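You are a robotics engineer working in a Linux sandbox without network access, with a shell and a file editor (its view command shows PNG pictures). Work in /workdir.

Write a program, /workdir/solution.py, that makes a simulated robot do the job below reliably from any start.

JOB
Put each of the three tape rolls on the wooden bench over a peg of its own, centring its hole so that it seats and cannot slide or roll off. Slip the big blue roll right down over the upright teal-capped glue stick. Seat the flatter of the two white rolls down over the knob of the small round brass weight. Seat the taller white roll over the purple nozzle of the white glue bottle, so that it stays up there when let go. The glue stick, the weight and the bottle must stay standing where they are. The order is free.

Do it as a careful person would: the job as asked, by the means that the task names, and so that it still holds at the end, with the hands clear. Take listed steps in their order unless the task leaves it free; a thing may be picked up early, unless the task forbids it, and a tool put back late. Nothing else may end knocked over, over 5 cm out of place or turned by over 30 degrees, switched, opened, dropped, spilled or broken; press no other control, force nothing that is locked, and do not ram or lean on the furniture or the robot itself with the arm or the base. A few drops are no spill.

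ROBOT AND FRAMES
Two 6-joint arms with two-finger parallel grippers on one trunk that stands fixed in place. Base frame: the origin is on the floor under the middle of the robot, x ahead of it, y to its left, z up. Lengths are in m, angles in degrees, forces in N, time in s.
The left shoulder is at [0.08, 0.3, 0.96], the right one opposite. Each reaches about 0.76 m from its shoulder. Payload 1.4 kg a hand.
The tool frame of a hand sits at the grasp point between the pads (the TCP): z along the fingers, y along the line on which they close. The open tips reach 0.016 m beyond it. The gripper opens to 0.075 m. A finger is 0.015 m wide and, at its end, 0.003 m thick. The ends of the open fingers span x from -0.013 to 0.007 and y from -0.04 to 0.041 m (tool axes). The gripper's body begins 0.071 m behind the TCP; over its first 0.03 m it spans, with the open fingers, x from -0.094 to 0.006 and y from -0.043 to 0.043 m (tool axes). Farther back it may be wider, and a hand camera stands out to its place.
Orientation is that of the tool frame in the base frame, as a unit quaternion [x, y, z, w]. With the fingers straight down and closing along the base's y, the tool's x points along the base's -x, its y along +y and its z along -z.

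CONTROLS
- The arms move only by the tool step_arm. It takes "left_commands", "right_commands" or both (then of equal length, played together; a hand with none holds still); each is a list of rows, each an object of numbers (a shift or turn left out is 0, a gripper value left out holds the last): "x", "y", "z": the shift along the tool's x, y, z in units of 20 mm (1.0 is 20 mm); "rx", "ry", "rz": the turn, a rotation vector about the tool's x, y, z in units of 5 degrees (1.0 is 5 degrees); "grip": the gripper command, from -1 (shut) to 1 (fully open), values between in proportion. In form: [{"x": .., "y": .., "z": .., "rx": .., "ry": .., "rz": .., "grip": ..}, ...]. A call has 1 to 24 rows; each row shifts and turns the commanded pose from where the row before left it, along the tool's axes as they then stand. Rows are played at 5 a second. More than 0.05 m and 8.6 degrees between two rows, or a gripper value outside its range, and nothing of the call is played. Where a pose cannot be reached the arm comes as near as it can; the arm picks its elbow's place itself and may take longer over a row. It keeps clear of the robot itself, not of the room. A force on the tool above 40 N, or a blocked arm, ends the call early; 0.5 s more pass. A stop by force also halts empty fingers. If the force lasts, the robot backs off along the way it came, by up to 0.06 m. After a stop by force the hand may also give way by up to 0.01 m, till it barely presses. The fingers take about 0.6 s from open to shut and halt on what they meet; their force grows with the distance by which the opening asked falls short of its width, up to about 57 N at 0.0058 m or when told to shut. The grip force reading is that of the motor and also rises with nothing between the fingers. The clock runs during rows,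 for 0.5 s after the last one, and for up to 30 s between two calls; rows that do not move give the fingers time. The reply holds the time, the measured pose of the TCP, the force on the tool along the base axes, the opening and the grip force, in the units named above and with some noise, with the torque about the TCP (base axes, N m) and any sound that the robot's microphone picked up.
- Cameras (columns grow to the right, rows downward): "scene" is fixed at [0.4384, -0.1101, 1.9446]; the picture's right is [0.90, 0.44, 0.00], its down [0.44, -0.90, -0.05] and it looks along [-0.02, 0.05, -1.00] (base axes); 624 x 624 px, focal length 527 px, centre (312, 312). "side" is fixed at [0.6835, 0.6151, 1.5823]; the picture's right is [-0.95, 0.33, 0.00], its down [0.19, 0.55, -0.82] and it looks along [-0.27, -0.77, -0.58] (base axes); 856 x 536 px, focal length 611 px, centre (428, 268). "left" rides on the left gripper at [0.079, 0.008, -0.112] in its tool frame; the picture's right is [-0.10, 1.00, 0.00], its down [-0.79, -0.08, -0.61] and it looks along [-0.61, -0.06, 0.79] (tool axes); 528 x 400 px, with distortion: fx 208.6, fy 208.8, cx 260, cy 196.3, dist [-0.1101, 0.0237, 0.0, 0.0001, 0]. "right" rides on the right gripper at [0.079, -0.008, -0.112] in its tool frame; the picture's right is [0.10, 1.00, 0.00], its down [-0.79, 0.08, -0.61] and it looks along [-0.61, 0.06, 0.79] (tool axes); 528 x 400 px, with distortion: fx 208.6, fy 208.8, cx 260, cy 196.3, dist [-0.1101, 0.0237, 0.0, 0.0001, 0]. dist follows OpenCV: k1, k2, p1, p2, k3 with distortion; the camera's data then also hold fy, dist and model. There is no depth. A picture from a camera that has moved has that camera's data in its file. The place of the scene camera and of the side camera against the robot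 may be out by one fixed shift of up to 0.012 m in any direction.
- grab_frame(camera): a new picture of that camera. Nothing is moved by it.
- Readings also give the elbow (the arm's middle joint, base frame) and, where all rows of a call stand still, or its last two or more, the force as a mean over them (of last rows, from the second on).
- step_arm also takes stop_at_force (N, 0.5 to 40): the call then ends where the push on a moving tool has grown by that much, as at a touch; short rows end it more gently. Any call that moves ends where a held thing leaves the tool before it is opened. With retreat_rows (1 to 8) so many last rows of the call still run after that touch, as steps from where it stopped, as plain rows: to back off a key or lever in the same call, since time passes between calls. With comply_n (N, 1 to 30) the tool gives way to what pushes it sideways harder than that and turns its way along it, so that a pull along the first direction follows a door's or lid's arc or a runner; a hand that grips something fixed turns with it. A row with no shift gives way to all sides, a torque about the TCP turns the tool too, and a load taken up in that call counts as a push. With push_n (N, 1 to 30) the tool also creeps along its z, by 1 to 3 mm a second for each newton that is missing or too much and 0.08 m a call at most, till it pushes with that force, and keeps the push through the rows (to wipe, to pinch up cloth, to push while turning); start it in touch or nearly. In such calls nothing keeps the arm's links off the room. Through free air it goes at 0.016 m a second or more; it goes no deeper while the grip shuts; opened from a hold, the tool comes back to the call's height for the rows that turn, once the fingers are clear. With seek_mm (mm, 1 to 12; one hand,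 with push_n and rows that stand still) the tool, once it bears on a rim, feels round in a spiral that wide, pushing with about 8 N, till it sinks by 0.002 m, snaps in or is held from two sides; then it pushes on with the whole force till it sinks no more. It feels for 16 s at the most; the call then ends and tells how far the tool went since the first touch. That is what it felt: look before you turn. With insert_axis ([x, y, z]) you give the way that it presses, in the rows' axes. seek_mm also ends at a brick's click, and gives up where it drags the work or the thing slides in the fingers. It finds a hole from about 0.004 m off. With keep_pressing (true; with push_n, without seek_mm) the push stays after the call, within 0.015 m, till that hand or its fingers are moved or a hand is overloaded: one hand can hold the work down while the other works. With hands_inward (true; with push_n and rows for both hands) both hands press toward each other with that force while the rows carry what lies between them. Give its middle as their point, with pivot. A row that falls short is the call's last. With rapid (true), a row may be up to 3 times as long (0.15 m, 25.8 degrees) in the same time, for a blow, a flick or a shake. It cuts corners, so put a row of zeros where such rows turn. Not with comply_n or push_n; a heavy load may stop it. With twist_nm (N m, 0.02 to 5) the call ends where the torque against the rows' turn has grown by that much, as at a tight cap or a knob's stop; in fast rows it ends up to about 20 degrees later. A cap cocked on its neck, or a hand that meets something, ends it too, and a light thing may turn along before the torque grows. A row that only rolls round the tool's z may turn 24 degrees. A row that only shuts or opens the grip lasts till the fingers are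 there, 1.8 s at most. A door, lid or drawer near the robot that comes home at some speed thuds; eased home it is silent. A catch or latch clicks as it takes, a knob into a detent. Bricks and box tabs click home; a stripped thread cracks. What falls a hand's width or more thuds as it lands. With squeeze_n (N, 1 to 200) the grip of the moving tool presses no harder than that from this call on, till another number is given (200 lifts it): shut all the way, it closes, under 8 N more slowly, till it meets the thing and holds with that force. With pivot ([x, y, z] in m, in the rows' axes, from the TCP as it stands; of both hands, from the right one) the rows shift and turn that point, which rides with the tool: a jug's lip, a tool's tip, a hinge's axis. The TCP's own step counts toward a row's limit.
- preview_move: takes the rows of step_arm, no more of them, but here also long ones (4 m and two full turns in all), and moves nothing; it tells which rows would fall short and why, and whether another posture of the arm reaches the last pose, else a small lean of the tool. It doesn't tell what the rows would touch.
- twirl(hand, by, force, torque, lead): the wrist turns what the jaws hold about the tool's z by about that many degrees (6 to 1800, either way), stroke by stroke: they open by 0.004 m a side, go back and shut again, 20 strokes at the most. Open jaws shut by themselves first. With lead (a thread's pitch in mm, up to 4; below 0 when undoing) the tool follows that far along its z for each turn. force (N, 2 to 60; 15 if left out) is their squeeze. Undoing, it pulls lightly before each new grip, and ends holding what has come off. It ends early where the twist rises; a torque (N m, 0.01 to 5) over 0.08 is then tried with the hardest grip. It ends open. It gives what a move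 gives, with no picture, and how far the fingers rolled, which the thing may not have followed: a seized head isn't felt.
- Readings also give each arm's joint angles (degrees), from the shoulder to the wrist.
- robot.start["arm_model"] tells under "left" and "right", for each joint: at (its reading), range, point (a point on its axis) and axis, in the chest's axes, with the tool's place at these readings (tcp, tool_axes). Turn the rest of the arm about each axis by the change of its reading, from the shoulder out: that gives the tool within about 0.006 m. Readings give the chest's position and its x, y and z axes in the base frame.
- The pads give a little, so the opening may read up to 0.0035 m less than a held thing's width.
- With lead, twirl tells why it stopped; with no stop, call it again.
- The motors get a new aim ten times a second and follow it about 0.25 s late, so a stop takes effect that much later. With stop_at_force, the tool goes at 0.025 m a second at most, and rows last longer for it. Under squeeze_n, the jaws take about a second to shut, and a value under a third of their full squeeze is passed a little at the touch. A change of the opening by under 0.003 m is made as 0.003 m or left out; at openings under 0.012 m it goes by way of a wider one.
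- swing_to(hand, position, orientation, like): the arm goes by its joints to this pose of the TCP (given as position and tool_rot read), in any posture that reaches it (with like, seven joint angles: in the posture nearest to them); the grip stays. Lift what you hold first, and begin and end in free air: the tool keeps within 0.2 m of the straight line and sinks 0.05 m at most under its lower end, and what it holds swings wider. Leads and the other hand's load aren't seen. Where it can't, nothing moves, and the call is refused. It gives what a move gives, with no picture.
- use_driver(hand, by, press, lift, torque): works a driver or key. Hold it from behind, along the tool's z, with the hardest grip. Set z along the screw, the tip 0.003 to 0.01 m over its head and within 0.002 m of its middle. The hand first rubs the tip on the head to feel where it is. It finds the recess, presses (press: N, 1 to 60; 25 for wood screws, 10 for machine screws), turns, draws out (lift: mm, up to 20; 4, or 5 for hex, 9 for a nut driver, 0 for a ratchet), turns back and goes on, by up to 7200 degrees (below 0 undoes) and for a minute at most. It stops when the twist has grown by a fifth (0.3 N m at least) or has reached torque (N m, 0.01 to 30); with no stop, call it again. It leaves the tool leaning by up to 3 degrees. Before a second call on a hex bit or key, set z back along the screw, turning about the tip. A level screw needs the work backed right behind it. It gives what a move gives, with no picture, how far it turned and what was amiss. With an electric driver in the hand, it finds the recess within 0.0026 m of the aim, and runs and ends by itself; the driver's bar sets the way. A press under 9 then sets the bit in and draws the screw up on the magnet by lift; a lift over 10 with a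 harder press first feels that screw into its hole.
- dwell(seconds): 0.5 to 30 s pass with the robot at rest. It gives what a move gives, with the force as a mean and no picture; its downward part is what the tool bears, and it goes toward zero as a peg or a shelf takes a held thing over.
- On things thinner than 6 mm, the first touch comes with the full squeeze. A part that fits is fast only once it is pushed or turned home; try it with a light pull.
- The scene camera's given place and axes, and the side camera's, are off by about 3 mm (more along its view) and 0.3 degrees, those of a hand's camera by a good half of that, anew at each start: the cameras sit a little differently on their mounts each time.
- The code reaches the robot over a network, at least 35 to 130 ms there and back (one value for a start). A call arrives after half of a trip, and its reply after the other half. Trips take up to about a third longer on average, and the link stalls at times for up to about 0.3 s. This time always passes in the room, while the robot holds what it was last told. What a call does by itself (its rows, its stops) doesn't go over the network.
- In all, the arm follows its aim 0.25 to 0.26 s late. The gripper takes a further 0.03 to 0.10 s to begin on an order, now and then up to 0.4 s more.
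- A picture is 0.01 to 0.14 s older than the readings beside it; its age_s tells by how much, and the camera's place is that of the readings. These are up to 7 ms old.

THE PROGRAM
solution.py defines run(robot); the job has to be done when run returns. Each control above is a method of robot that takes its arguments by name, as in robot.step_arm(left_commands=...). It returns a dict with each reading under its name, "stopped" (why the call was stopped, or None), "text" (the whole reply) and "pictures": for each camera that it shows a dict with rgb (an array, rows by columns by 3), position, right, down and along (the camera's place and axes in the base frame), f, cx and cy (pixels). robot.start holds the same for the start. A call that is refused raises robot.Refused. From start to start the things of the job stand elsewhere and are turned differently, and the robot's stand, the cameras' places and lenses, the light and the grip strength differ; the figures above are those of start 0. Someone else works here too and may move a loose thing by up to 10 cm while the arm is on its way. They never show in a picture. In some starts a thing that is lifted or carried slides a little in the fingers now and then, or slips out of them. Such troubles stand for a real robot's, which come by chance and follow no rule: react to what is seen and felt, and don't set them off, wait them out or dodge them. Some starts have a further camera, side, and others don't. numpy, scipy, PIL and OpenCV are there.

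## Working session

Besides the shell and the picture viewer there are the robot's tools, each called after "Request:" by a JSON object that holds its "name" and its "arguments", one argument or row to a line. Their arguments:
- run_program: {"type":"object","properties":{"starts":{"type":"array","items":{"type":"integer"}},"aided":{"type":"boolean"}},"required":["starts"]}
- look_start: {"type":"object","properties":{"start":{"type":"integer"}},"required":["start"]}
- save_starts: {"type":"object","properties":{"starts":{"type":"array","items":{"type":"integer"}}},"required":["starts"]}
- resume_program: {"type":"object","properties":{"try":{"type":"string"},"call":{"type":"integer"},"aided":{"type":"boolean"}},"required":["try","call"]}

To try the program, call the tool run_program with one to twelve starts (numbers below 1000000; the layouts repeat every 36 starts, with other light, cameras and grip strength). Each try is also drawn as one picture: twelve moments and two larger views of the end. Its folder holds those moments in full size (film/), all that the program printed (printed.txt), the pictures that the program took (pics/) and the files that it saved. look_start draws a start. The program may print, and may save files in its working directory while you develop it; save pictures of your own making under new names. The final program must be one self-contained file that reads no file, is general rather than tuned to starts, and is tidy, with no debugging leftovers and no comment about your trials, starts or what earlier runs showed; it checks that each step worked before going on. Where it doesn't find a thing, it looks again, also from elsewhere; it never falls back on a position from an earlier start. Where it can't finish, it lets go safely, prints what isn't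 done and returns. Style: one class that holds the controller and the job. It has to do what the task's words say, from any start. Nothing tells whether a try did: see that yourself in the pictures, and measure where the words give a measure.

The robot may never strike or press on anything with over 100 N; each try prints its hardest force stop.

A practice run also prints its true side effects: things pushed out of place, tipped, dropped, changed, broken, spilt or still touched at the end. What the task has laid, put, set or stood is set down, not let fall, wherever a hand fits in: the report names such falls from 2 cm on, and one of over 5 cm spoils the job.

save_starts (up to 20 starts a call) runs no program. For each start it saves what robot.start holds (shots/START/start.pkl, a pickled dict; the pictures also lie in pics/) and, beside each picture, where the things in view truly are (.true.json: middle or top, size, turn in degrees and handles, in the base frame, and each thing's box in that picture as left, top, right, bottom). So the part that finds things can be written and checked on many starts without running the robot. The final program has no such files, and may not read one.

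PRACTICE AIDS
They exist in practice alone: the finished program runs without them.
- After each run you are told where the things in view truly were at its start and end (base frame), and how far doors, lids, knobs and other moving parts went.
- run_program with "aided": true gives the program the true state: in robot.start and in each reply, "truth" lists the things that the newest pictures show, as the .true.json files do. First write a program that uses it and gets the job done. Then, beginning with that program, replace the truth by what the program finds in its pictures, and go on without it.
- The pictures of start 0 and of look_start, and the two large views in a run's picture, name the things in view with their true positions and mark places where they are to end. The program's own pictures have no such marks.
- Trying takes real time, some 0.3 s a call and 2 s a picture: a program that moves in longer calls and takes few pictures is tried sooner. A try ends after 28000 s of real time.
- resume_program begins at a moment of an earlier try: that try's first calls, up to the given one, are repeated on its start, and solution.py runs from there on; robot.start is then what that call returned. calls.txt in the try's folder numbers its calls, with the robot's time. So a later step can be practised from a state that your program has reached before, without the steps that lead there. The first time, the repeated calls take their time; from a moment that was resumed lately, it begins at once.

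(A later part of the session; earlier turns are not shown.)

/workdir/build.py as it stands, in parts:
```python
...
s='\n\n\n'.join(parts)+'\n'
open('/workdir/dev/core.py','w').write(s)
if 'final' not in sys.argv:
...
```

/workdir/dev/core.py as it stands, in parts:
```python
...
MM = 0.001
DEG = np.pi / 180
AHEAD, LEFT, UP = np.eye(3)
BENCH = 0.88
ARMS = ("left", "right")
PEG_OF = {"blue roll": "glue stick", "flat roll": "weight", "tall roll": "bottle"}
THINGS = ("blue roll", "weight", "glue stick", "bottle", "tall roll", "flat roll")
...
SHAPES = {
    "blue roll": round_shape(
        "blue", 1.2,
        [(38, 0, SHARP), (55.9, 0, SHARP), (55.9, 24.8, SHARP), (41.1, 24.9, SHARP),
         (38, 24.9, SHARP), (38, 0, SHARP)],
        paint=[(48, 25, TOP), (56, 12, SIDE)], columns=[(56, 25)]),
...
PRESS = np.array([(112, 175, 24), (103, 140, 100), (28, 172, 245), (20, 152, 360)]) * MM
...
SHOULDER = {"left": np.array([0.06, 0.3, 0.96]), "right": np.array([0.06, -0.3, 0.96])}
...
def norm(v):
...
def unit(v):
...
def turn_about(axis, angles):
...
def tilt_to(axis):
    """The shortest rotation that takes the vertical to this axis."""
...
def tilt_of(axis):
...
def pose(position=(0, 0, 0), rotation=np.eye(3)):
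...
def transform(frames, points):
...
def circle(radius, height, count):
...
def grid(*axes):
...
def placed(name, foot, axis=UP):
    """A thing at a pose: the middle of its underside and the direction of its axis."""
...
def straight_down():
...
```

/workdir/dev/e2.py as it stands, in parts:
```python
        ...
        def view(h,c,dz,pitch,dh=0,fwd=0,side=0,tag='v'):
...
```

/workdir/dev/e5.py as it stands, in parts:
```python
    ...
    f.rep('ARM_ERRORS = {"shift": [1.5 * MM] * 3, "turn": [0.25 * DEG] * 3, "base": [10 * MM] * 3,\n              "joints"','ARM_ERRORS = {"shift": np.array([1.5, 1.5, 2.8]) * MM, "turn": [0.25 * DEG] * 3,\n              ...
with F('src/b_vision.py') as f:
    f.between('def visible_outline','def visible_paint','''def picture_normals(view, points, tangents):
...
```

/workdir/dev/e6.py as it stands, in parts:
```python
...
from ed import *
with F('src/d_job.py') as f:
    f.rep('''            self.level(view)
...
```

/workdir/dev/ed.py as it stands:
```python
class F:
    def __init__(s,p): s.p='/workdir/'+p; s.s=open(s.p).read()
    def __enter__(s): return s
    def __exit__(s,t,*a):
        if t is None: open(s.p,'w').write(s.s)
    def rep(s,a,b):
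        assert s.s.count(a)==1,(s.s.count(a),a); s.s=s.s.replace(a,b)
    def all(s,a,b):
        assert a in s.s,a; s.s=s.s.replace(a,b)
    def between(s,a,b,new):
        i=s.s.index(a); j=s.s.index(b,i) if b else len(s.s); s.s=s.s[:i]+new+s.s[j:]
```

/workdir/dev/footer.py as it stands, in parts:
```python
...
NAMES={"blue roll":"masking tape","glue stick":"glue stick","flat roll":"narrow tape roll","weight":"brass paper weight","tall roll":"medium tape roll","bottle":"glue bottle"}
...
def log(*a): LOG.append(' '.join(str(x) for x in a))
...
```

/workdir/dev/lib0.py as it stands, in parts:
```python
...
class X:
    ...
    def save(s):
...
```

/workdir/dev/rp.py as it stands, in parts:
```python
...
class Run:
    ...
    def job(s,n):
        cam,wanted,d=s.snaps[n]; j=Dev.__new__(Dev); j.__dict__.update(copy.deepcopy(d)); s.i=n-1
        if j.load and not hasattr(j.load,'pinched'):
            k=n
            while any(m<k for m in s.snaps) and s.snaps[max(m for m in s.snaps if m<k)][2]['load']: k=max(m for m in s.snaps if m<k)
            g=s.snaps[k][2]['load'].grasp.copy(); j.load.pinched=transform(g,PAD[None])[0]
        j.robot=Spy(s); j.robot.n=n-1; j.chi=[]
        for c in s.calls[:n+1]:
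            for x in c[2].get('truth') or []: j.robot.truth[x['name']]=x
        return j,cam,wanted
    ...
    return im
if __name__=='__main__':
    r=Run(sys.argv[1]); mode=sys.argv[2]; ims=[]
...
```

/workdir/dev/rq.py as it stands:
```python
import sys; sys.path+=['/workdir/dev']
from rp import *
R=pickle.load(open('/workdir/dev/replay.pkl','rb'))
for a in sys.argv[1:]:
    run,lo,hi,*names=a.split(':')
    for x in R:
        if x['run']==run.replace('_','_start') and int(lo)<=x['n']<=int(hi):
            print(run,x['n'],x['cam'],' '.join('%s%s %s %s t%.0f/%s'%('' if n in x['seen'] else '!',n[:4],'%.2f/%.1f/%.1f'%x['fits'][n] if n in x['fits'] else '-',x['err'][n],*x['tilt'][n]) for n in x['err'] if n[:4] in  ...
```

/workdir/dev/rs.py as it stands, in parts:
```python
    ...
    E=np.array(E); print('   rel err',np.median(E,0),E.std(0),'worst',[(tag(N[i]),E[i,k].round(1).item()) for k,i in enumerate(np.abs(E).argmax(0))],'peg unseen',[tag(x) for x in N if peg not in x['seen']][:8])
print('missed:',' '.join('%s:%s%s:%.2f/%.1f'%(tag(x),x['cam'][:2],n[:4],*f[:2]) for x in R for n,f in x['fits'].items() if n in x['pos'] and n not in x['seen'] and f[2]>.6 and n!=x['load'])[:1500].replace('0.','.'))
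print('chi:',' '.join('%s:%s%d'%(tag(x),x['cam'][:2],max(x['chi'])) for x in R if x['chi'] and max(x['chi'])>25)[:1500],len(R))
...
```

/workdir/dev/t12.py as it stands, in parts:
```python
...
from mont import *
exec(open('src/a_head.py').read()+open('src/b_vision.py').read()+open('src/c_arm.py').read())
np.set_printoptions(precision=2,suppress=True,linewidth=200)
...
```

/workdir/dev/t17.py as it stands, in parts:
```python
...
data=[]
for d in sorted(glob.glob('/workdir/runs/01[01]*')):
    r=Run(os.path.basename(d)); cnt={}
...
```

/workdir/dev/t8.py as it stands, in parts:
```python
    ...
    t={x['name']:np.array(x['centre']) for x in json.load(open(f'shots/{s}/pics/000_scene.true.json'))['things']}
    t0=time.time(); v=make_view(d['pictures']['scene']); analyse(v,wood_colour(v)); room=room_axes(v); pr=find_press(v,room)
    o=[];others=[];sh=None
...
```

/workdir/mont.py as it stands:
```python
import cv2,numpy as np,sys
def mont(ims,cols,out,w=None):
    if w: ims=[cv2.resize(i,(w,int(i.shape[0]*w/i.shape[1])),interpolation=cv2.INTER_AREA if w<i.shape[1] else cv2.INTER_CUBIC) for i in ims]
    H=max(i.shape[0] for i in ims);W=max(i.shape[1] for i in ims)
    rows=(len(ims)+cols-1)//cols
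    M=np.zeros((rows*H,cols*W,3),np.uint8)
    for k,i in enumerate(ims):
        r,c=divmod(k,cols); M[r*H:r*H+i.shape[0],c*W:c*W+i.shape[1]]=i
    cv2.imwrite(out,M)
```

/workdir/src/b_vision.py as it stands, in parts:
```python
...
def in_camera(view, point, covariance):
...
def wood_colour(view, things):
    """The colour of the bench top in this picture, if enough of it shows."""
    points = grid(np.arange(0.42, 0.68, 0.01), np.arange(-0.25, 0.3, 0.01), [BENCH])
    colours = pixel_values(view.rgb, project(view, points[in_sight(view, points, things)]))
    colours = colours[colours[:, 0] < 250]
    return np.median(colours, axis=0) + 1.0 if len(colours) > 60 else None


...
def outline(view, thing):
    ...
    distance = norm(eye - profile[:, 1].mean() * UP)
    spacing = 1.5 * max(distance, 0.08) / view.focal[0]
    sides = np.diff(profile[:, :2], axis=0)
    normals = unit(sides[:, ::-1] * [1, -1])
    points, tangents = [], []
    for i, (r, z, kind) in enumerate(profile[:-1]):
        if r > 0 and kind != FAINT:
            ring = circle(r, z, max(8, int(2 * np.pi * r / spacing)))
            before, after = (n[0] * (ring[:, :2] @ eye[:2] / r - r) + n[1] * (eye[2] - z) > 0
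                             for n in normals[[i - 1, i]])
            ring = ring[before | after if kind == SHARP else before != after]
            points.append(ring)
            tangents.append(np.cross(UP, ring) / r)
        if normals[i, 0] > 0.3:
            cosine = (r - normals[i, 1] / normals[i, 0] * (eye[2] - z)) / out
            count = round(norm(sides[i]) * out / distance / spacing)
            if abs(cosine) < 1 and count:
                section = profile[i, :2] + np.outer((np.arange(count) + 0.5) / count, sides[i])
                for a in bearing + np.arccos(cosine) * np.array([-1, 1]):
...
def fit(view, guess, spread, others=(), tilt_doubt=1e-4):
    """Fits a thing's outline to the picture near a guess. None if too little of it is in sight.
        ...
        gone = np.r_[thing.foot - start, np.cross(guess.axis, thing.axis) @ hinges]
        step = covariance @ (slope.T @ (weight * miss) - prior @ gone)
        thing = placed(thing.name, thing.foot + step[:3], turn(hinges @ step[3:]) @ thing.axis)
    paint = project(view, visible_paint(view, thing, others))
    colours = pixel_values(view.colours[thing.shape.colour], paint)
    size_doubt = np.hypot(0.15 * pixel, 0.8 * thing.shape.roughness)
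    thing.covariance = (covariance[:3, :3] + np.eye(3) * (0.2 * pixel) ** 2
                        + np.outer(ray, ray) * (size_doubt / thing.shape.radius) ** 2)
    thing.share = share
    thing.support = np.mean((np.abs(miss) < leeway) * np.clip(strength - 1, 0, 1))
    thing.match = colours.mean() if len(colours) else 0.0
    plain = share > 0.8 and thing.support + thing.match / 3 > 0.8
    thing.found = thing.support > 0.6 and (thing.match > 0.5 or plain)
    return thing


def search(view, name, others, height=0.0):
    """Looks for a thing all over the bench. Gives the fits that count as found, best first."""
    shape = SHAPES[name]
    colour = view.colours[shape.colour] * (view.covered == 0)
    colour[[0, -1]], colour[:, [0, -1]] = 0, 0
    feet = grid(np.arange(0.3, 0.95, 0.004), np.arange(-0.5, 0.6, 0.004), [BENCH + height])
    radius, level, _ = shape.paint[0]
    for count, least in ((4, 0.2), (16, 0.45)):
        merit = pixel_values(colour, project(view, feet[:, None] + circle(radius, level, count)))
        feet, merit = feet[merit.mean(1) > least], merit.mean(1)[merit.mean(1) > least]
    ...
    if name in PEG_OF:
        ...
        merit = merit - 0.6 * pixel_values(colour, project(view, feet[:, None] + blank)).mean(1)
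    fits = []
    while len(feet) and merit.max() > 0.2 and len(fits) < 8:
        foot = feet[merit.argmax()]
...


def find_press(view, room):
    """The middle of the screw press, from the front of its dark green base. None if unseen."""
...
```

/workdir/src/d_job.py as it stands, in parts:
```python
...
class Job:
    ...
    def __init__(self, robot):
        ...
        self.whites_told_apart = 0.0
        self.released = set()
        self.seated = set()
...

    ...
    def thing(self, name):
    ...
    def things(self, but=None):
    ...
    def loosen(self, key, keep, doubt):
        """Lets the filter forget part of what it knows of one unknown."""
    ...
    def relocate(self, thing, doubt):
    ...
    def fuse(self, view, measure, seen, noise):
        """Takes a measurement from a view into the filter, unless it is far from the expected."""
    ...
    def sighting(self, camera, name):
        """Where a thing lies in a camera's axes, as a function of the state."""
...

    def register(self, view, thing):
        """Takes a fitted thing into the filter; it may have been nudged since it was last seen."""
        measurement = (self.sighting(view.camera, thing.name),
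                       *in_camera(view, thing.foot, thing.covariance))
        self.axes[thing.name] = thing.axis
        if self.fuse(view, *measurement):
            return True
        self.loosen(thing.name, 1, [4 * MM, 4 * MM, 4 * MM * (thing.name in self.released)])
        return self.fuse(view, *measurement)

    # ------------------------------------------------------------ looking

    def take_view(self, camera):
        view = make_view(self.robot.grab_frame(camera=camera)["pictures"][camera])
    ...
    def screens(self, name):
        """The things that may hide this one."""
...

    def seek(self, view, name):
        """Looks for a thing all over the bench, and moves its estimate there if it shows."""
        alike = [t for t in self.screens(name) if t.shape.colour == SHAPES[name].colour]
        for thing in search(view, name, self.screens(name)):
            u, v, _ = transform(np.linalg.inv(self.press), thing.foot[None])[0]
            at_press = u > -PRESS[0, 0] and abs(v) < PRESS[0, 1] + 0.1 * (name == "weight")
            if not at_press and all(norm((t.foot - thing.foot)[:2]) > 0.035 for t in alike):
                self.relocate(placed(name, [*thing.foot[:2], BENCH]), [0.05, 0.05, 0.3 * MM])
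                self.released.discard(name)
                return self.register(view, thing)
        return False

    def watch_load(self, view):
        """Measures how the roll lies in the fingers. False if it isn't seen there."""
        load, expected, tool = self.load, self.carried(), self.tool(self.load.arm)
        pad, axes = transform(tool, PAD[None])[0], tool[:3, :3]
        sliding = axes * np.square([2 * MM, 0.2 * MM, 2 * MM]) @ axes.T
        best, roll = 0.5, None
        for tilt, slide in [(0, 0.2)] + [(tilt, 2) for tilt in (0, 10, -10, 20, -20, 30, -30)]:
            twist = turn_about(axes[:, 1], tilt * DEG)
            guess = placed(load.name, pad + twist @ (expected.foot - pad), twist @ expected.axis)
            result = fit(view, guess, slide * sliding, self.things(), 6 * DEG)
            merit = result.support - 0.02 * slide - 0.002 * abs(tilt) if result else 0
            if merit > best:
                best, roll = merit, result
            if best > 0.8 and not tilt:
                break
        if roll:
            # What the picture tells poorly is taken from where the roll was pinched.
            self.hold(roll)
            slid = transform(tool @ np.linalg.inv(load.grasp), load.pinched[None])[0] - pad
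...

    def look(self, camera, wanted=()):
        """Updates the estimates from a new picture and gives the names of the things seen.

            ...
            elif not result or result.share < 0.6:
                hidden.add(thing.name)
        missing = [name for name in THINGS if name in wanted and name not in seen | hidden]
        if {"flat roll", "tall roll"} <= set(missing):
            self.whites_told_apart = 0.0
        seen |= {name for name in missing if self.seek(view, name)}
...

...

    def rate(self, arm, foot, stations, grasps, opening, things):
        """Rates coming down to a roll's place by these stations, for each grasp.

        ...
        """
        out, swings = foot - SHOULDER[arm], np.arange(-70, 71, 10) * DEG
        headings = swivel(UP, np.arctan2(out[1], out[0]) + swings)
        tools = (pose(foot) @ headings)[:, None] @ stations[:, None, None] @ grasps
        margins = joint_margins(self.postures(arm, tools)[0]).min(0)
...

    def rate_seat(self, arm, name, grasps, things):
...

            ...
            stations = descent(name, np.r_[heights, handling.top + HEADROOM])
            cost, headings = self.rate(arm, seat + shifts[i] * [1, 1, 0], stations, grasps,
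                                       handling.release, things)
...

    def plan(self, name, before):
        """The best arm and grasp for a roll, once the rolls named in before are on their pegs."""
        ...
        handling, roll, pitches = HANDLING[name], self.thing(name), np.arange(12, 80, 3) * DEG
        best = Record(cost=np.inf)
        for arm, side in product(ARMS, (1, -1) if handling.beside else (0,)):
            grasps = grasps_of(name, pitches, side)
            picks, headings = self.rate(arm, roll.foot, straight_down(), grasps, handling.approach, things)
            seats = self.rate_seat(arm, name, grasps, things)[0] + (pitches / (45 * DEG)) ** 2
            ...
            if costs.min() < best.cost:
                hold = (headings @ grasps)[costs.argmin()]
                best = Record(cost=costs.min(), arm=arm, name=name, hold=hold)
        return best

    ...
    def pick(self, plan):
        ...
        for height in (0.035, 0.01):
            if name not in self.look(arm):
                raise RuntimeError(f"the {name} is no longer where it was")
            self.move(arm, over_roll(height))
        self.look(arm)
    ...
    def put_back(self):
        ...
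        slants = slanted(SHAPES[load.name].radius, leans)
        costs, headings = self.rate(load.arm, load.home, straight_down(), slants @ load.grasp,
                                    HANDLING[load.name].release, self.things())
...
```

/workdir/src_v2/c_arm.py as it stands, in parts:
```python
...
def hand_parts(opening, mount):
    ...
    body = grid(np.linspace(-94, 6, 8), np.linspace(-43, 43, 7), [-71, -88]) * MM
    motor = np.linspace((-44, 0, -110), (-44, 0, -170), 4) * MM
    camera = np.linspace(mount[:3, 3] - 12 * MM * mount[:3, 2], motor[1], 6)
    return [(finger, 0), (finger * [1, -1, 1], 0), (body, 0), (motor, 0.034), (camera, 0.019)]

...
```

View /workdir/v/a.png

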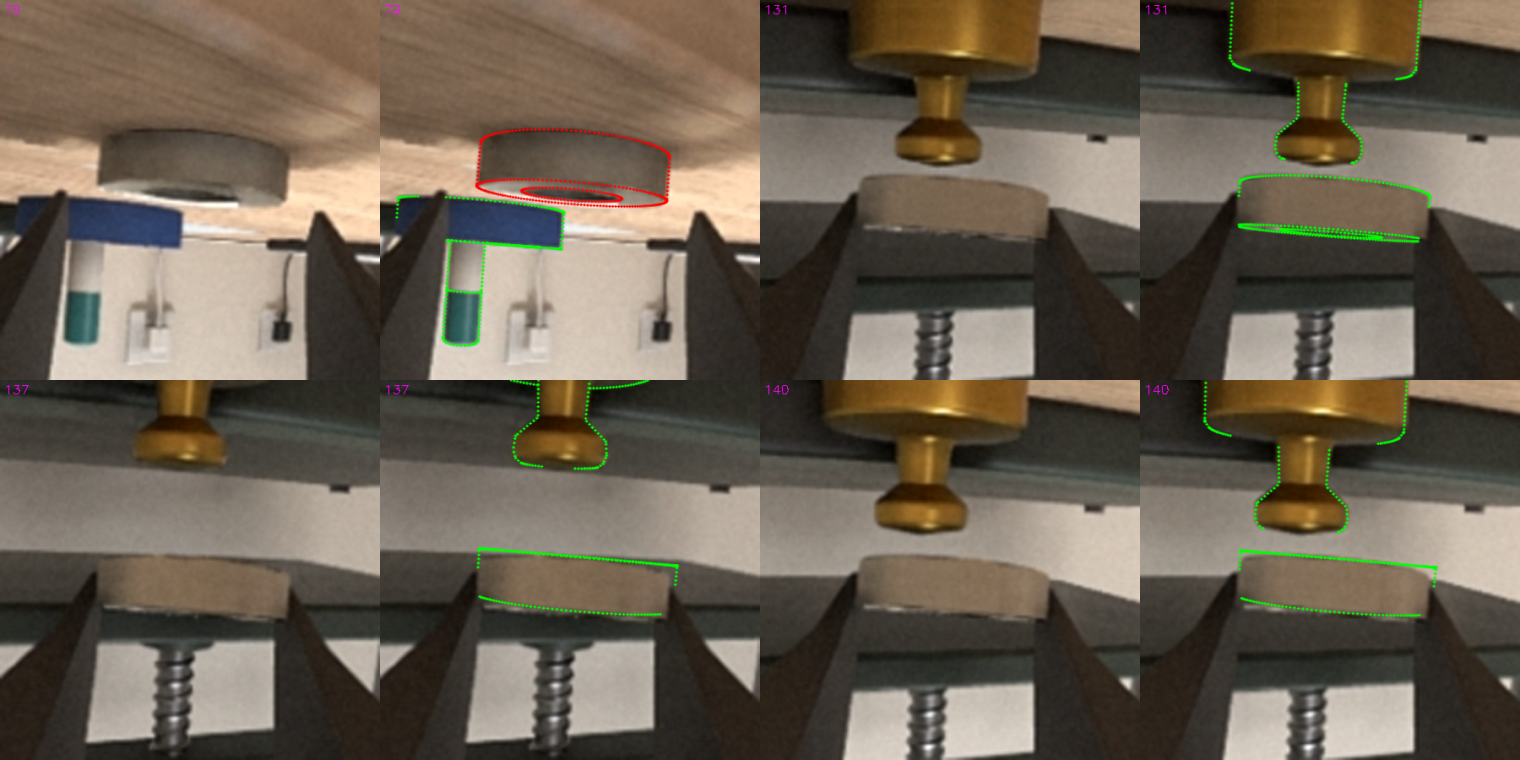

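```bash
cd /workdir && python3 - <<'E'
import sys; sys.path+=['/workdir/dev']
from ed import *
with F('src/b_vision.py') as f:
    f.rep('''            before, after = (n[0] * (ring[:, :2] @ eye[:2] / r - r) + n[1] * (eye[2] - z) > 0
                             for n in normals[[i - 1, i]])
''','''            toward = np.stack([ring[:, :2] @ eye[:2] / r - r, eye[2] - ring[:, 2]]) / distance
            before, after = normals[[i - 1, i]] @ toward > 0.035
''')
    f.rep("    thing.share = share\n","    thing.share, thing.count = share, len(points) / leeway\n")
with F('src/d_job.py') as f:
    f.between('        best, roll = 0.5, None','        if roll:\n','''        best, roll = 0.42, None
        for tilt, slide in [(0, 0.1)] + [(tilt, 2) for tilt in (0, 10, -10, 20, -20, 30, -30)]:
            twist = turn_about(axes[:, 1], tilt * DEG)
            guess = placed(load.name, pad + twist @ (expected.foot - pad), twist @ expected.axis)
            result = fit(view, guess, slide * sliding, self.things(), 6 * DEG)
            if result:
                change = norm(result.foot - expected.foot) / 0.04 + norm(result.axis - expected.axis)
                if result.support - min(change / 2, 0.13) > best:
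                    best, roll = result.support - min(change / 2, 0.13), result
            if best > 0.75 and not tilt:
                break
''')
E
python3 build.py; cat > dev/t18.py <<'E'
import sys; sys.path+=['/workdir/dev']
from rp import *
import multiprocessing as mp
def one(name):
    r=Run(name); rng=np.random.default_rng(0); out=[]
    for n in list(r.snaps)[3:40]:
        j=r.look(n); v=j.view; T=j.robot.truth
        for t in j.things():
            if NAMES[t.name] not in T or norm(t.foot+t.shape.height/2*UP-T[NAMES[t.name]]['centre'])>.015 or T[NAMES[t.name]]['tilt']>3: continue
            for k in range(3):
                a=rng.uniform(0,7); d=np.array([np.cos(a),np.sin(a),0])*rng.uniform(.03,.1)*(k>0)
                f=fit(v,placed(t.name,t.foot+d,t.axis),np.diag([2*MM,2*MM,MM])**2,j.screens(t.name))
                if f and (k==0 or norm(f.foot-t.foot)>.02):
                    ray=unit(t.foot-v.eye); out.append((k>0,THINGS.index(t.name),f.support,f.match,f.share,f.count,norm(np.cross(ray,f.foot-t.foot))))
    return out
if __name__=='__main__':
    cv2.setNumThreads(1)
    with mp.Pool(2) as p: A=np.array(sum(p.map(one,[os.path.basename(d) for d in sorted(glob.glob('/workdir/runs/01[01]*'))],1),[]))
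    np.save('/workdir/dev/roc.npy',A)
E
export OMP_NUM_THREADS=1 OPENBLAS_NUM_THREADS=1; python3 dev/t18.py; cat > dev/t19.py <<'E'
import numpy as np,cv2,sys; sys.path+=['/workdir']; from mont import *
A=np.load('/workdir/dev/roc.npy'); ims=[]
for lo,hi in ((0,.2),(.2,.6),(.6,1.1)):
    im=np.full((420,520,3),255,np.uint8)
    for y in np.arange(.2,1.01,.1): cv2.line(im,(0,int(410-(y-.2)*500)),(520,int(410-(y-.2)*500)),(220,220,220)); cv2.putText(im,'%.1f'%y,(0,int(410-(y-.2)*500)),0,.4,(0,0,0))
    for c in (25,50,100,200,400): x=int(np.log(c/12)*130); cv2.line(im,(x,0),(x,420),(220,220,220)); cv2.putText(im,str(c),(x,415),0,.4,(0,0,0))
    for neg,i,s,m,sh,c,off in A[np.argsort(A[:,0])]:
        if lo<=m<hi: cv2.circle(im,(int(np.log(c/12)*130),int(410-(s-.2)*500)),2 if sh>.6 else 1,(0,0,255) if neg else (0,150,0),-1)
    ims.append(im)
mont(ims,3,'/workdir/v/a.png')
E
python3 dev/t19.py
```

```text
(no output)
```

View /workdir/v/a.png

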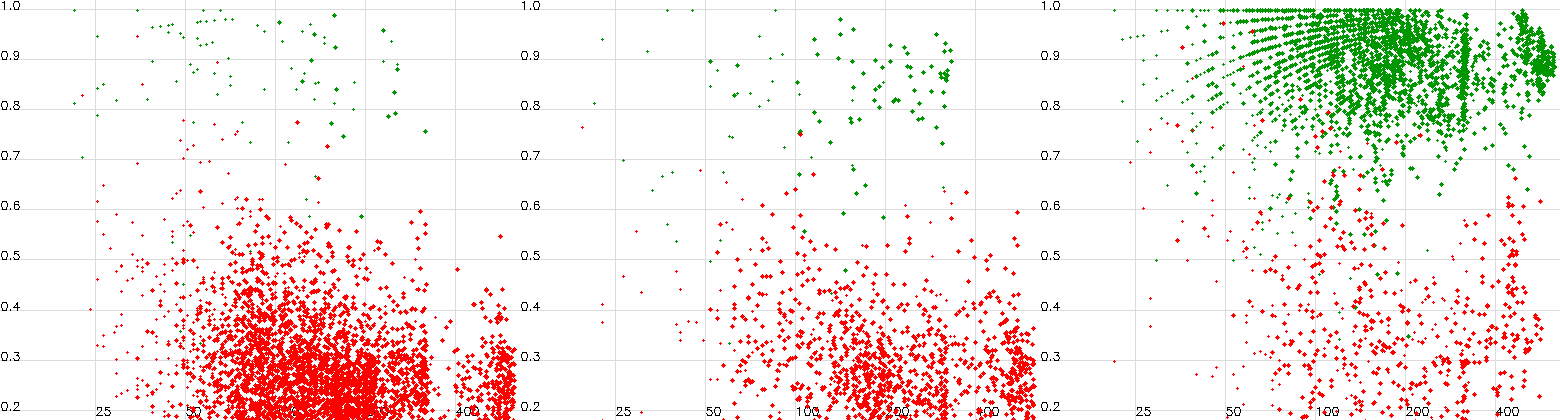

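```bash
cd /workdir && cat > dev/e7.py <<'E'
import sys; sys.path+=['/workdir/dev']
from ed import *
with F('src/b_vision.py') as f:
    f.rep("    thing.share, thing.count = share, len(points) / leeway\n","    thing.share = share\n")
    f.between("    plain = share > 0.8","def search",'''    chance = (9 - 6 * thing.match) * leeway / len(points)
    thing.found = thing.support > 0.65 - 0.03 * thing.match + chance
    return thing


def fit_askew(view, guess, others):
    """Fits a roll that may lean on something, or lie on top of it. None unless it is plain."""
    shape, fits = guess.shape, []
    ray = guess.foot + guess.axis * shape.height / 2 - view.eye
    spread = np.diag([7 * MM, 7 * MM, 5 * MM]) ** 2
    for tilt, count, height in ((0, 1, 0), (0, 1, 0.02), (15, 6, 0), (32, 10, 0)):
        middle = BENCH + height + shape.height / 2 + shape.radius * np.sin(tilt * DEG)
        middle = view.eye + ray * np.clip((middle - view.eye[2]) / ray[2], 0.8, 1.2)
        for axis in circle(np.sin(tilt * DEG), np.cos(tilt * DEG), count):
            start = placed(guess.name, middle - axis * shape.height / 2, axis)
            fits.append(fit(view, start, spread, others, 8 * DEG))
    fits = [f for f in fits if f and f.found and f.support > 0.76 and f.match > 0.5]
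    return max(fits, key=lambda f: f.support - 0.1 * tilt_of(f.axis), default=None)


''')
    f.rep("def search(view, name, others, height=0.0):","def search(view, name, others):")
    f.rep('"""Looks for a thing all over the bench. Gives the fits that count as found, best first."""','"""Places on the bench where a thing\'s colour shows in about its form, best first."""')
    f.rep("[BENCH + height])\n    radius","[BENCH])\n    radius")
    f.between("    fits = []\n    while len(feet)","def find_press",'''    guesses = []
    while len(feet) and merit.max() > 0.2 and len(guesses) < 8:
        foot = feet[merit.argmax()]
        guesses.append(placed(name, foot))
        apart = norm(feet - foot) > 0.025
        feet, merit = feet[apart], merit[apart]
    return guesses


''')
    f.rep("def search(view, name, others):","def search(view, name):")
with F('src/d_job.py') as f:
    f.between('    def register','    # ------------------------------------------------------------ looking','''    def register(self, view, thing):
        """Takes a fitted thing into the filter. A good fit may show that it has been nudged."""
        measurement = (self.sighting(view.camera, thing.name),
                       *in_camera(view, thing.foot, thing.covariance))
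        taken = self.fuse(view, *measurement)
        if not taken and thing.support > 0.74:
            self.loosen(thing.name, 1, [4 * MM, 4 * MM, 4 * MM * (thing.name in self.unsettled)])
            taken = self.fuse(view, *measurement)
        if taken and view.camera in ARMS:
            self.axes[thing.name] = thing.axis
        return taken

''')
    f.all('self.released','self.unsettled')
    f.between('    def seek','    def watch_load','''    def seek(self, view, name):
        """Looks for a thing all over the bench, and moves its estimate there if it shows."""
        others = self.screens(name)
        alike = [t for t in others if t.shape.colour == SHAPES[name].colour]

        def vacant(thing):
            u, v, _ = transform(np.linalg.inv(self.press), thing.foot[None])[0]
            top = thing.foot + 0.9 * thing.shape.height * thing.axis
            rays = [unit(t.foot + t.shape.height * t.axis - view.eye) for t in alike]
            return ((u < -PRESS[1, 0] or abs(v) > PRESS[0, 1] + 0.1 * (name == "weight"))
                    and all(norm(np.cross(ray, top - view.eye)) > 0.02 for ray in rays))

        guesses = [guess for guess in search(view, name) if vacant(guess)]
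        fits = [fit(view, guess, np.diag([4 * MM, 4 * MM, MM]) ** 2, others) for guess in guesses]
        fits = [f for f in fits if f and f.found and f.match > 0.5 and f.share > 0.45 and vacant(f)]
        thing = max(fits, key=lambda f: f.support + 0.3 * f.match, default=None)
        if thing:
            self.relocate(placed(name, [*thing.foot[:2], BENCH]), [0.05, 0.05, 0.3 * MM])
            self.unsettled.discard(name)
            return self.register(view, thing)
        return any(self.seek_askew(view, guess) for guess in guesses[:2])

    def seek_askew(self, view, guess):
        roll = guess.name in PEG_OF and fit_askew(view, guess, self.screens(guess.name))
        if roll:
            self.relocate(roll, [0.03, 0.03, 8 * MM])
            self.unsettled.add(roll.name)
        return bool(roll) and self.register(view, roll)

''')
    f.rep('''                hidden.add(thing.name)
''','''                hidden.add(thing.name)
            elif thing.name not in self.seated and self.seek_askew(view, thing):
                seen.add(thing.name)
''')
    f.rep('''    def rate(self, arm, foot, stations, grasps, opening, things):''','''    def rate(self, arm, place, stations, grasps, opening, things):''')
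    f.rep("out, swings = foot - SHOULDER[arm]","out, swings = place[:3, 3] - SHOULDER[arm]")
    f.rep("tools = (pose(foot) @ headings)","tools = (place @ headings)")
    f.rep("self.rate(arm, seat + shifts[i] * [1, 1, 0], stations","self.rate(arm, pose(seat + shifts[i] * [1, 1, 0]), stations")
    f.rep("self.rate(arm, roll.foot, straight_down(), grasps, handling.approach, things)","self.rate(arm, pose(roll.foot, tilt), straight_down(), grasps,\n                                        handling.approach, things)")
    f.rep("        best = Record(cost=np.inf)\n","        tilt = tilt_to(roll.axis if tilt_of(roll.axis) > 3 * DEG else UP)\n        best = Record(cost=np.inf)\n")
    f.rep("hold = (headings @ grasps)[costs.argmin()]","hold = pose(rotation=tilt) @ (headings @ grasps)[costs.argmin()]")
    f.rep("name=name, hold=hold)","name=name, hold=hold, roll=roll)")
    f.rep("self.rate(load.arm, load.home, straight_down()","self.rate(load.arm, pose(load.home), straight_down()")
    f.rep('''            if name not in self.look(arm):
                raise RuntimeError(f"the {name} is no longer where it was")
''','''            seen, roll = name in self.look(arm), self.thing(name)
            if (not seen or norm(roll.foot - plan.roll.foot) > 0.015
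                    or norm(roll.axis - plan.roll.axis) > 6 * DEG):
                raise RuntimeError(f"the {name} doesn't lie as it did")
''')
E
python3 dev/e7.py; python3 build.py; export OMP_NUM_THREADS=1 OPENBLAS_NUM_THREADS=1; python3 dev/replay.py 010 011 && sed -i "s/and n!=x\['load'\])/and n!=x['load'] and not (x['run']=='010_start5' and n=='glue stick'))/" dev/rs.py && python3 dev/rs.py;  python3 dev/rq.py 010_5:24:36:blue:flat:tall | sed 's/  */ /g'
```

```text
010_5 25 scene blue 0.68/1.0/1.0 [-2.2 1.3 -6.6] t0/7 tall 0.94/1.0/1.0 [-4.7 -1.2 -0. ] t0/0 flat 0.89/1.0/1.0 [-4.4 -1.2 -0.1] t0/0 [0, 0, 199, 2, 0]
010_5 26 side !blue 0.59/1.0/1.0 [-0.8 0.9 -6.6] t0/7 tall 0.97/0.9/1.0 [-3.4 -1.7 -0.1] t0/0 flat 0.93/0.8/0.8 [-3.1 -1.6 -0.1] t0/0 [0, 0, 0, 0]
010_5 27 left !blue 0.43/1.0/0.9 [-0.7 1. -6.6] t0/7 tall 0.97/1.0/1.0 [-3.2 -1.6 -0. ] t0/0 flat 0.83/1.0/1.0 [-3. -1.5 -0.1] t0/0 [0, 1, 1, 0, 0]
010_5 28 right !blue 0.43/0.6/0.9 [-1. 1.3 -6.6] t0/7 tall 1.00/0.9/0.3 [-3.4 -1.2 -0. ] t0/0 flat 0.83/0.8/0.9 [-3. -1.3 -0.1] t0/0 [1, 1, 1, 1, 2, 1]
010_5 30 right !blue 0.55/0.7/0.9 [-0.8 1.4 -6.6] t0/7 tall 0.86/0.8/1.0 [-3.2 -1.2 -0.1] t0/0 flat 0.84/0.8/1.0 [-2.9 -1.2 -0.1] t0/0 [1, 0, 0, 0, 1, 0]
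010_5 32 right !blue 0.59/0.7/0.9 [-1.3 0.8 -6.6] t0/7 tall 0.92/0.8/1.0 [-3.9 -1.9 -0. ] t0/0 flat 0.84/0.8/1.0 [-3.5 -1.7 -0. ] t0/0 [4, 5, 2, 4, 4, 1]
010_5 34 right !blue 0.59/0.7/0.9 [-1.1 0.7 -6.6] t0/7 !tall - [-3.6 -2. -0. ] t0/0 flat 0.88/0.8/1.0 [-3.2 -1.9 -0. ] t0/0 [12, 4, 0, 2]
010_5 36 right !blue 0.46/1.0/0.9 [-1.2 0.8 -6.6] t0/7 !tall - [-3.8 -1.9 -0. ] t0/0 !flat - [-3.3 -1.8 -0. ] t0/0 [1, 4, 2, 0]multiprocessing.pool.RemoteTraceback: 
"""
Traceback (most recent call last):
  File "/workdir/dev/replay.py", line 18, in replay
    out.append(dict(run=name,n=n,cam=cam,seen=seen,err=err,fits=fits,load=j.load and j.load.name,arm=j.load and j.load.arm,chi=[float(x) for x in j.chi],rel=set(j.released),seated=set(j.seated),pos={t.name:t.foot for t in ts},eye=j.view.eye,tilt={t.name:(tilt_of(t.axis)/DEG,T.get(NAMES[t.name],{}).get('tilt')) for t in ts}))
                                                                                                                                                                 ^^^^^^^^^^
AttributeError: 'Dev' object has no attribute 'released'
"""

The above exception was the direct cause of the following exception:

Traceback (most recent call last):
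  File "/workdir/dev/replay.py", line 33, in <module>
    with mp.Pool(2) as p: R=sum(p.map(replay,names,1),[])
                                ~~~~~^^^^^^^^^^^^^^^^
AttributeError: 'Dev' object has no attribute 'released'
```

```bash
cd /workdir && sed -i 's/rel=set(j.released),//' dev/replay.py && sed -i "s/        if j.load and not hasattr/        j.__dict__.setdefault('unsettled',d.get('released'))\n&/" dev/rp.py && export OMP_NUM_THREADS=1 OPENBLAS_NUM_THREADS=1; python3 dev/replay.py 010 011 && sed -i "s/and n!=x\['load'\])/and n!=x['load'] and not (x['run']=='010_start5' and n=='glue stick'))/" dev/rs.py && python3 dev/rs.py &&  python3 dev/rq.py 010_5:24:36:blue | sed 's/  */ /g'
```

```text
blue roll 86 support pct [83.  88.  91.9 94.4] unseen []
   rel err [ 0.6  0.2 -0.7 -0.1] [1.5 1.7 0.6 0.5] worst [('011_18#25', -2.6), ('010_7#82', 2.8), ('011_5#82', -2.7), ('010_1#55', -2.0)] peg unseen []
flat roll 114 support pct [65.8 77.1 82.2 87.6] unseen []
   rel err [-0.6  0.2  0.1  0.3] [3.7 0.8 3.7 1.1] worst [('011_10#127', -21.1), ('011_10#131', 4.5), ('011_10#127', 32.0), ('011_15#137', -6.9)] peg unseen ['011_10#121', '011_10#124', '011_10#127', '011_10#129', '011_10#131', '011_15#121']
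tall roll 69 support pct [66.1 71.8 79.  84.1] unseen []
   rel err [-0.8 -0.1 -0.3 -0.2] [1.1 0.5 0.7 1.2] worst [('011_5#141', -3.4), ('011_9#92', -1.1), ('011_17#86', -2.1), ('011_17#86', -4.1)] peg unseen []
missed: 010_1#11:ritall:.76/.8 010_1#13:ritall:.41/.5 010_1#70:riflat:.67/.9 010_1#76:riblue:.65/1.0 010_10#13:letall:.76/.6 010_10#45:lebott:.47/.0 010_3#7:riweig:.71/.7 010_3#59:riflat:.63/1.0 010_4#57:leflat:.61/1.0 010_5#19:letall:.68/1.0 010_5#25:scweig:.43/.9 010_5#45:lebott:.67/.7 010_5#63:scweig:.55/.9 010_5#64:siblue:.45/.6 010_5#66:riblue:.58/.2 010_5#69:riblue:.52/.0 010_5#76:riblue:.44/.3 010_5#131:lebott:.82/.7 010_5#151:letall:.64/1.0 010_6#39:leflat:.64/.9 010_7#7:riweig:.66/.6 010_7#72:leflat:.56/.9 010_7#72:lebott:.61/.9 010_7#76:lebott:.68/.8 010_9#13:letall:.69/.9 010_9#26:letall:.67/.8 011_10#13:letall:.67/.7 011_10#46:letall:.67/.2 011_10#50:letall:.64/.3 011_10#53:letall:.64/.4 011_10#67:scglue:.64/.9 011_10#72:lebott:.52/.9 011_10#79:lebott:.48/.0 011_10#80:scglue:.60/1.0 011_10#105:scglue:.64/.9 011_10#121:leweig:.50/1.0 011_10#122:scglue:.62/.9 011_10#124:leweig:.57/1.0 011_10#127:leweig:.15/.8 011_10#129:leweig:.51/1.0 011_10#131:leweig:.61/1.0 011_10#141:leweig:.34/.0 011_10#141:leflat:.28/.2 011_10#141:letall:.49/.1 011_10#149:lebott:.01/.0 011_10#149:letall:.39/.3 011_10#171:ribott:.34/.4 011_11#11:letall:.34/.9 011_14#81:riflat:.65/.5 011_15#121:riweig:.55/1.0 011_17#75:ribott:.47/.4 011_17#77:riflat:.53/.4 011_17#81:ribott:.63/.5 011_19#74:ribott:.56/.5 011_5#19:letall:.30/.5 011_5#21:letall:.57/.0 011_5#25:letall:.28/.6 011_5#26:scflat:.38/.1 011_5#
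chi: 010_1#70:ri56 010_1#76:ri171 010_1#77:sc89 010_10#67:sc53 010_10#73:sc51 010_5#25:sc196 010_6#62:sc51 010_6#90:le33 010_7#63:sc26 010_7#68:le26 010_7#77:sc31 010_7#90:le39 010_7#93:sc31 010_9#101:sc96 011_10#114:le41 011_10#122:sc32 011_10#141:le47 011_10#149:le170 011_14#105:le39 011_15#70:sc54 011_5#28:le59 011_5#29:sc41 011_5#33:sc43 011_5#35:le37 011_9#37:le34 011_9#67:ri33 868
big err: 010_5:blue 010_5:glue 011_10:weig 011_17:tall 011_5:flat
010_5 25 scene blue 0.68/1.0/1.0 [-2.5 1.6 -6.6] t0/7 [0, 0, 196, 2, 0]
010_5 26 side blue 0.90/1.0/1.0 [-2.9 1.4 3.5] t7/7 [0, 0, 1, 0, 1]
010_5 27 left blue 0.74/1.0/1.0 [-2.7 -1.5 -1.7] t7/7 [0, 1, 1, 1, 0, 0]
010_5 28 right blue 0.82/1.0/1.0 [-2.5 -1. -1.7] t9/7 [1, 1, 1, 1, 2, 2, 0]
010_5 30 right blue 0.86/1.0/1.0 [-2.8 -0.9 -1.2] t6/7 [1, 0, 0, 0, 1, 0, 2]
010_5 32 right blue 0.88/1.0/1.0 [-3.3 -1.3 -1.1] t6/7 [4, 5, 2, 4, 4, 1, 2]
010_5 34 right blue 0.87/1.0/1.0 [-3.1 -1.5 -1.2] t6/7 [11, 4, 0, 2, 1]
010_5 36 right blue 0.91/1.0/0.9 [-3. -1.3 -1. ] t7/7 [1, 5, 2, 0, 1]
```

```bash
cd /workdir && python3 dev/rq.py 011_17:0:40:tall 011_5:21:33:flat 010_5:60:72:blue| sed 's/  */ /g' | cut -d'[' -f1,2; rm v/a.png; python3 dev/rv.py f 010_1:11:13 010_9:13 011_11:11 011_17:75 010_1:76
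```

```text
011_17 1 scene tall 0.99/1.0/1.0 [1.9 0.4 0.2] t0/0 
011_17 6 left tall 0.99/0.9/1.0 [-1.4 -0. 0.2] t0/0 
011_17 7 right tall 0.86/0.9/1.0 [0.2 1.1 0.1] t0/0 
011_17 8 scene tall 0.99/1.0/1.0 [0.2 1.1 0.1] t0/0 
011_17 11 right tall 0.85/1.0/0.7 [ 2.3 -1.1 0.2] t0/0 
011_17 13 right tall 0.79/1.0/0.6 [ 2.5 -1.4 0.2] t0/0 
011_17 15 right tall 0.83/1.0/0.5 [ 2.4 -1.5 0.3] t0/0 
011_17 19 right tall 0.77/1.0/0.6 [ 2.4 -1.4 0.3] t0/0 
011_17 20 scene !tall - [ 2.5 -1.9 0.3] t0/0 
011_17 22 right !tall - [ 2.5 -1.9 0.3] t0/0 
011_17 24 right !tall - [ 2.7 -2.1 0.3] t0/0 
011_17 27 right !tall - [ 2.8 -2.1 0.3] t0/0 
011_17 34 right !tall - [ 3.1 -1.4 0.3] t0/0 
011_17 37 scene tall 0.99/1.0/1.0 [ 3.1 -1.5 0.3] t0/0 
011_17 40 left tall 1.00/0.8/1.0 [ 2.7 -1.3 0.4] t0/0 
011_5 21 left !flat 0.59/0.0/0.6 [-5.1 -1.3 -0.1] t0/0 
011_5 25 left flat 0.85/0.7/0.4 [-45.7 48.2 8.7] t10/0 
011_5 26 scene !flat 0.38/0.1/1.0 [-45.9 48.3 8.7] t10/0 
011_5 28 left !flat - [-46.5 47.6 8.7] t10/0 
011_5 29 scene !flat 0.37/0.1/1.0 [-46.5 47.6 8.7] t10/0 
011_5 31 left !flat - [-46.7 48. 8.8] t10/0 
011_5 33 scene !flat 0.40/0.0/1.0 [-46.6 47.9 8.8] t10/0 
010_5 62 right blue 0.81/0.7/0.6 [-37. 5.9 4.8] t16/20 
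010_5 63 scene !blue - [-37. 5.9 4.8] t16/20 
010_5 64 side !blue 0.45/0.6/1.0 [-36.9 5.9 4.8] t16/20 
010_5 66 right !blue 0.58/0.2/1.0 [-43.3 1.9 22.9] t16/0 
010_5 69 right !blue 0.52/0.0/1.0 [-43.3 1.9 22.8] t16/0 
```

View /workdir/v/a.png

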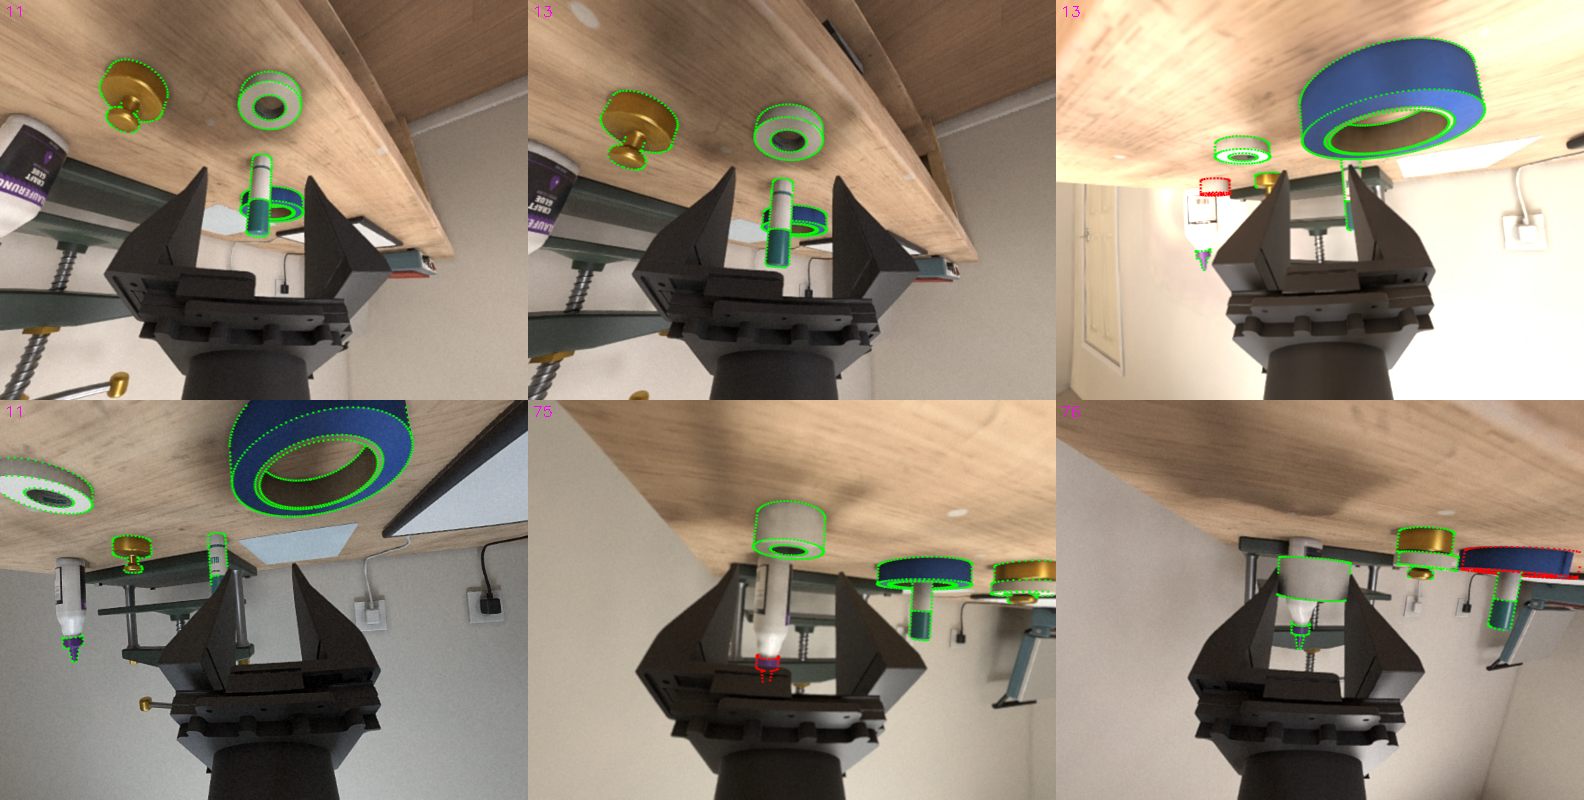

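```bash
cd /workdir && cat > dev/e8.py <<'E'
import sys; sys.path+=['/workdir/dev']
from ed import *
with F('src/b_vision.py') as f:
    f.rep("    fits = [f for f in fits if f and f.found and f.support > 0.76 and f.match > 0.5]\n    return max(fits, key=lambda f: f.support - 0.1 * tilt_of(f.axis), default=None)\n",
          "    return [f for f in fits if f and f.support > 0.76 and f.share > 0.6]\n")
    f.rep('"""Fits a roll that may lean on something, or lie on top of it. None unless it is plain."""','"""The good fits of a roll that may lean on something, or lie on top of it."""')
    f.rep("def fit_askew","def fits_askew")
with F('src/c_arm.py') as f:
    f.rep("    motor = np.linspace","    rails = grid(np.linspace(-94, -20, 6), np.linspace(-36, 36, 6), [-58, -71]) * MM\n    motor = np.linspace")
    f.rep("(body, 0), (motor, 0.034), (camera, 0.019)]","(np.r_[body, rails], 0), (motor, 0.034),\n            (camera, 0.019)]")
with F('src/d_job.py') as f:
    f.rep('''            elif thing.name not in self.seated and self.seek_askew(view, thing):
                seen.add(thing.name)
''','')
    f.between('        guesses = [guess for guess in search','    def watch_load','''        def merit(f):
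            plain = f and f.found and f.match > 0.5 and f.share > 0.45 and vacant(f)
            return f.support + 0.3 * (f.match - 1) - 0.1 * tilt_of(f.axis) if plain else 0

        guesses = [guess for guess in search(view, name) if vacant(guess)]
        spread = np.diag([4 * MM, 4 * MM, MM]) ** 2
        level = max((fit(view, guess, spread, others) for guess in guesses), key=merit, default=None)
        doubtful = guesses[:2] if name in PEG_OF and merit(level) < 0.75 else []
        askew = max((f for guess in doubtful for f in fits_askew(view, guess, others)),
                    key=merit, default=None)
        if merit(askew) > merit(level) + 0.15:
            self.relocate(askew, [0.05, 0.05, 8 * MM])
            self.unsettled.add(name)
            return self.register(view, askew)
        if merit(level):
            self.relocate(placed(name, [*level.foot[:2], BENCH]), [0.05, 0.05, 0.3 * MM])
            self.unsettled.discard(name)
            return self.register(view, level)
        return False

''')
E
python3 dev/e8.py; python3 build.py; sed -i 's/wood_colour(v)/wood_colour(v,())/' dev/t8.py; cat dev/t8.py; python3 dev/rq.py 010_5:56:63:blue 011_17:41:99:tall| sed 's/  */ /g' | cut -d'[' -f1,2 | grep -E '[0-9]{2}\.|010_5'
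```

```text
import sys,pickle,json,time; sys.path+=['.']
exec(open('src/a_head.py').read()+open('src/b_vision.py').read())
np.set_printoptions(precision=1,suppress=True,linewidth=200)
NAMES={"blue roll":"masking tape","glue stick":"glue stick","flat roll":"narrow tape roll","weight":"brass paper weight","tall roll":"medium tape roll","bottle":"glue bottle"}
for s in range(40):
    d=pickle.load(open(f'shots/{s}/start.pkl','rb'))
    t={x['name']:np.array(x['centre']) for x in json.load(open(f'shots/{s}/pics/000_scene.true.json'))['things']}
    t0=time.time(); v=make_view(d['pictures']['scene']); analyse(v,wood_colour(v,())); room=room_axes(v); pr=find_press(v,room)
    o=[];others=[];sh=None
    for n in THINGS:
        F=search(v,n,others)
        if sh is None: sh=(F[0].foot-t[NAMES[n]])[:2]
        if not F or norm((F[0].foot-t[NAMES[n]])[:2]-sh)>.005 or F[0].support<.75 or F[0].match<.7 or len(F)>1+(SHAPES[n].colour=='white'): o.append(n[:4]+':'+'|'.join('%.0f s%.2f m%.1f'%(1e3*norm((f.foot-t[NAMES[n]])[:2]-sh),f.support,f.match) for f in F[:3]))
        if F and SHAPES[n].colour!='white': others.append(F[0])
    print(s,'%.1f'%(turn_of(room)[2]/DEG),None if pr is None else ((pr-t['light pad'])[:2]-[.21,-.6]-sh).round(3)*1e3,' '.join(o).replace('0.','.'))
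print(time.time()-t0)
010_5 56 right blue 0.95/1.0/0.9 [-3.3 -0.9 -0.8] t7/7 
010_5 58 right blue 1.00/1.0/0.7 [-3.2 -0.9 -0.8] t7/7 
010_5 62 right blue 0.81/0.7/0.6 [-37. 5.9 4.8] t16/20 
010_5 63 scene !blue - [-37. 5.9 4.8] t16/20 
011_17 44 left tall 0.78/0.7/1.0 [-7. 35.3 3.6] t1/0 
011_17 49 left tall 0.81/0.9/1.0 [-3.5 23.2 3. ] t2/0 
```

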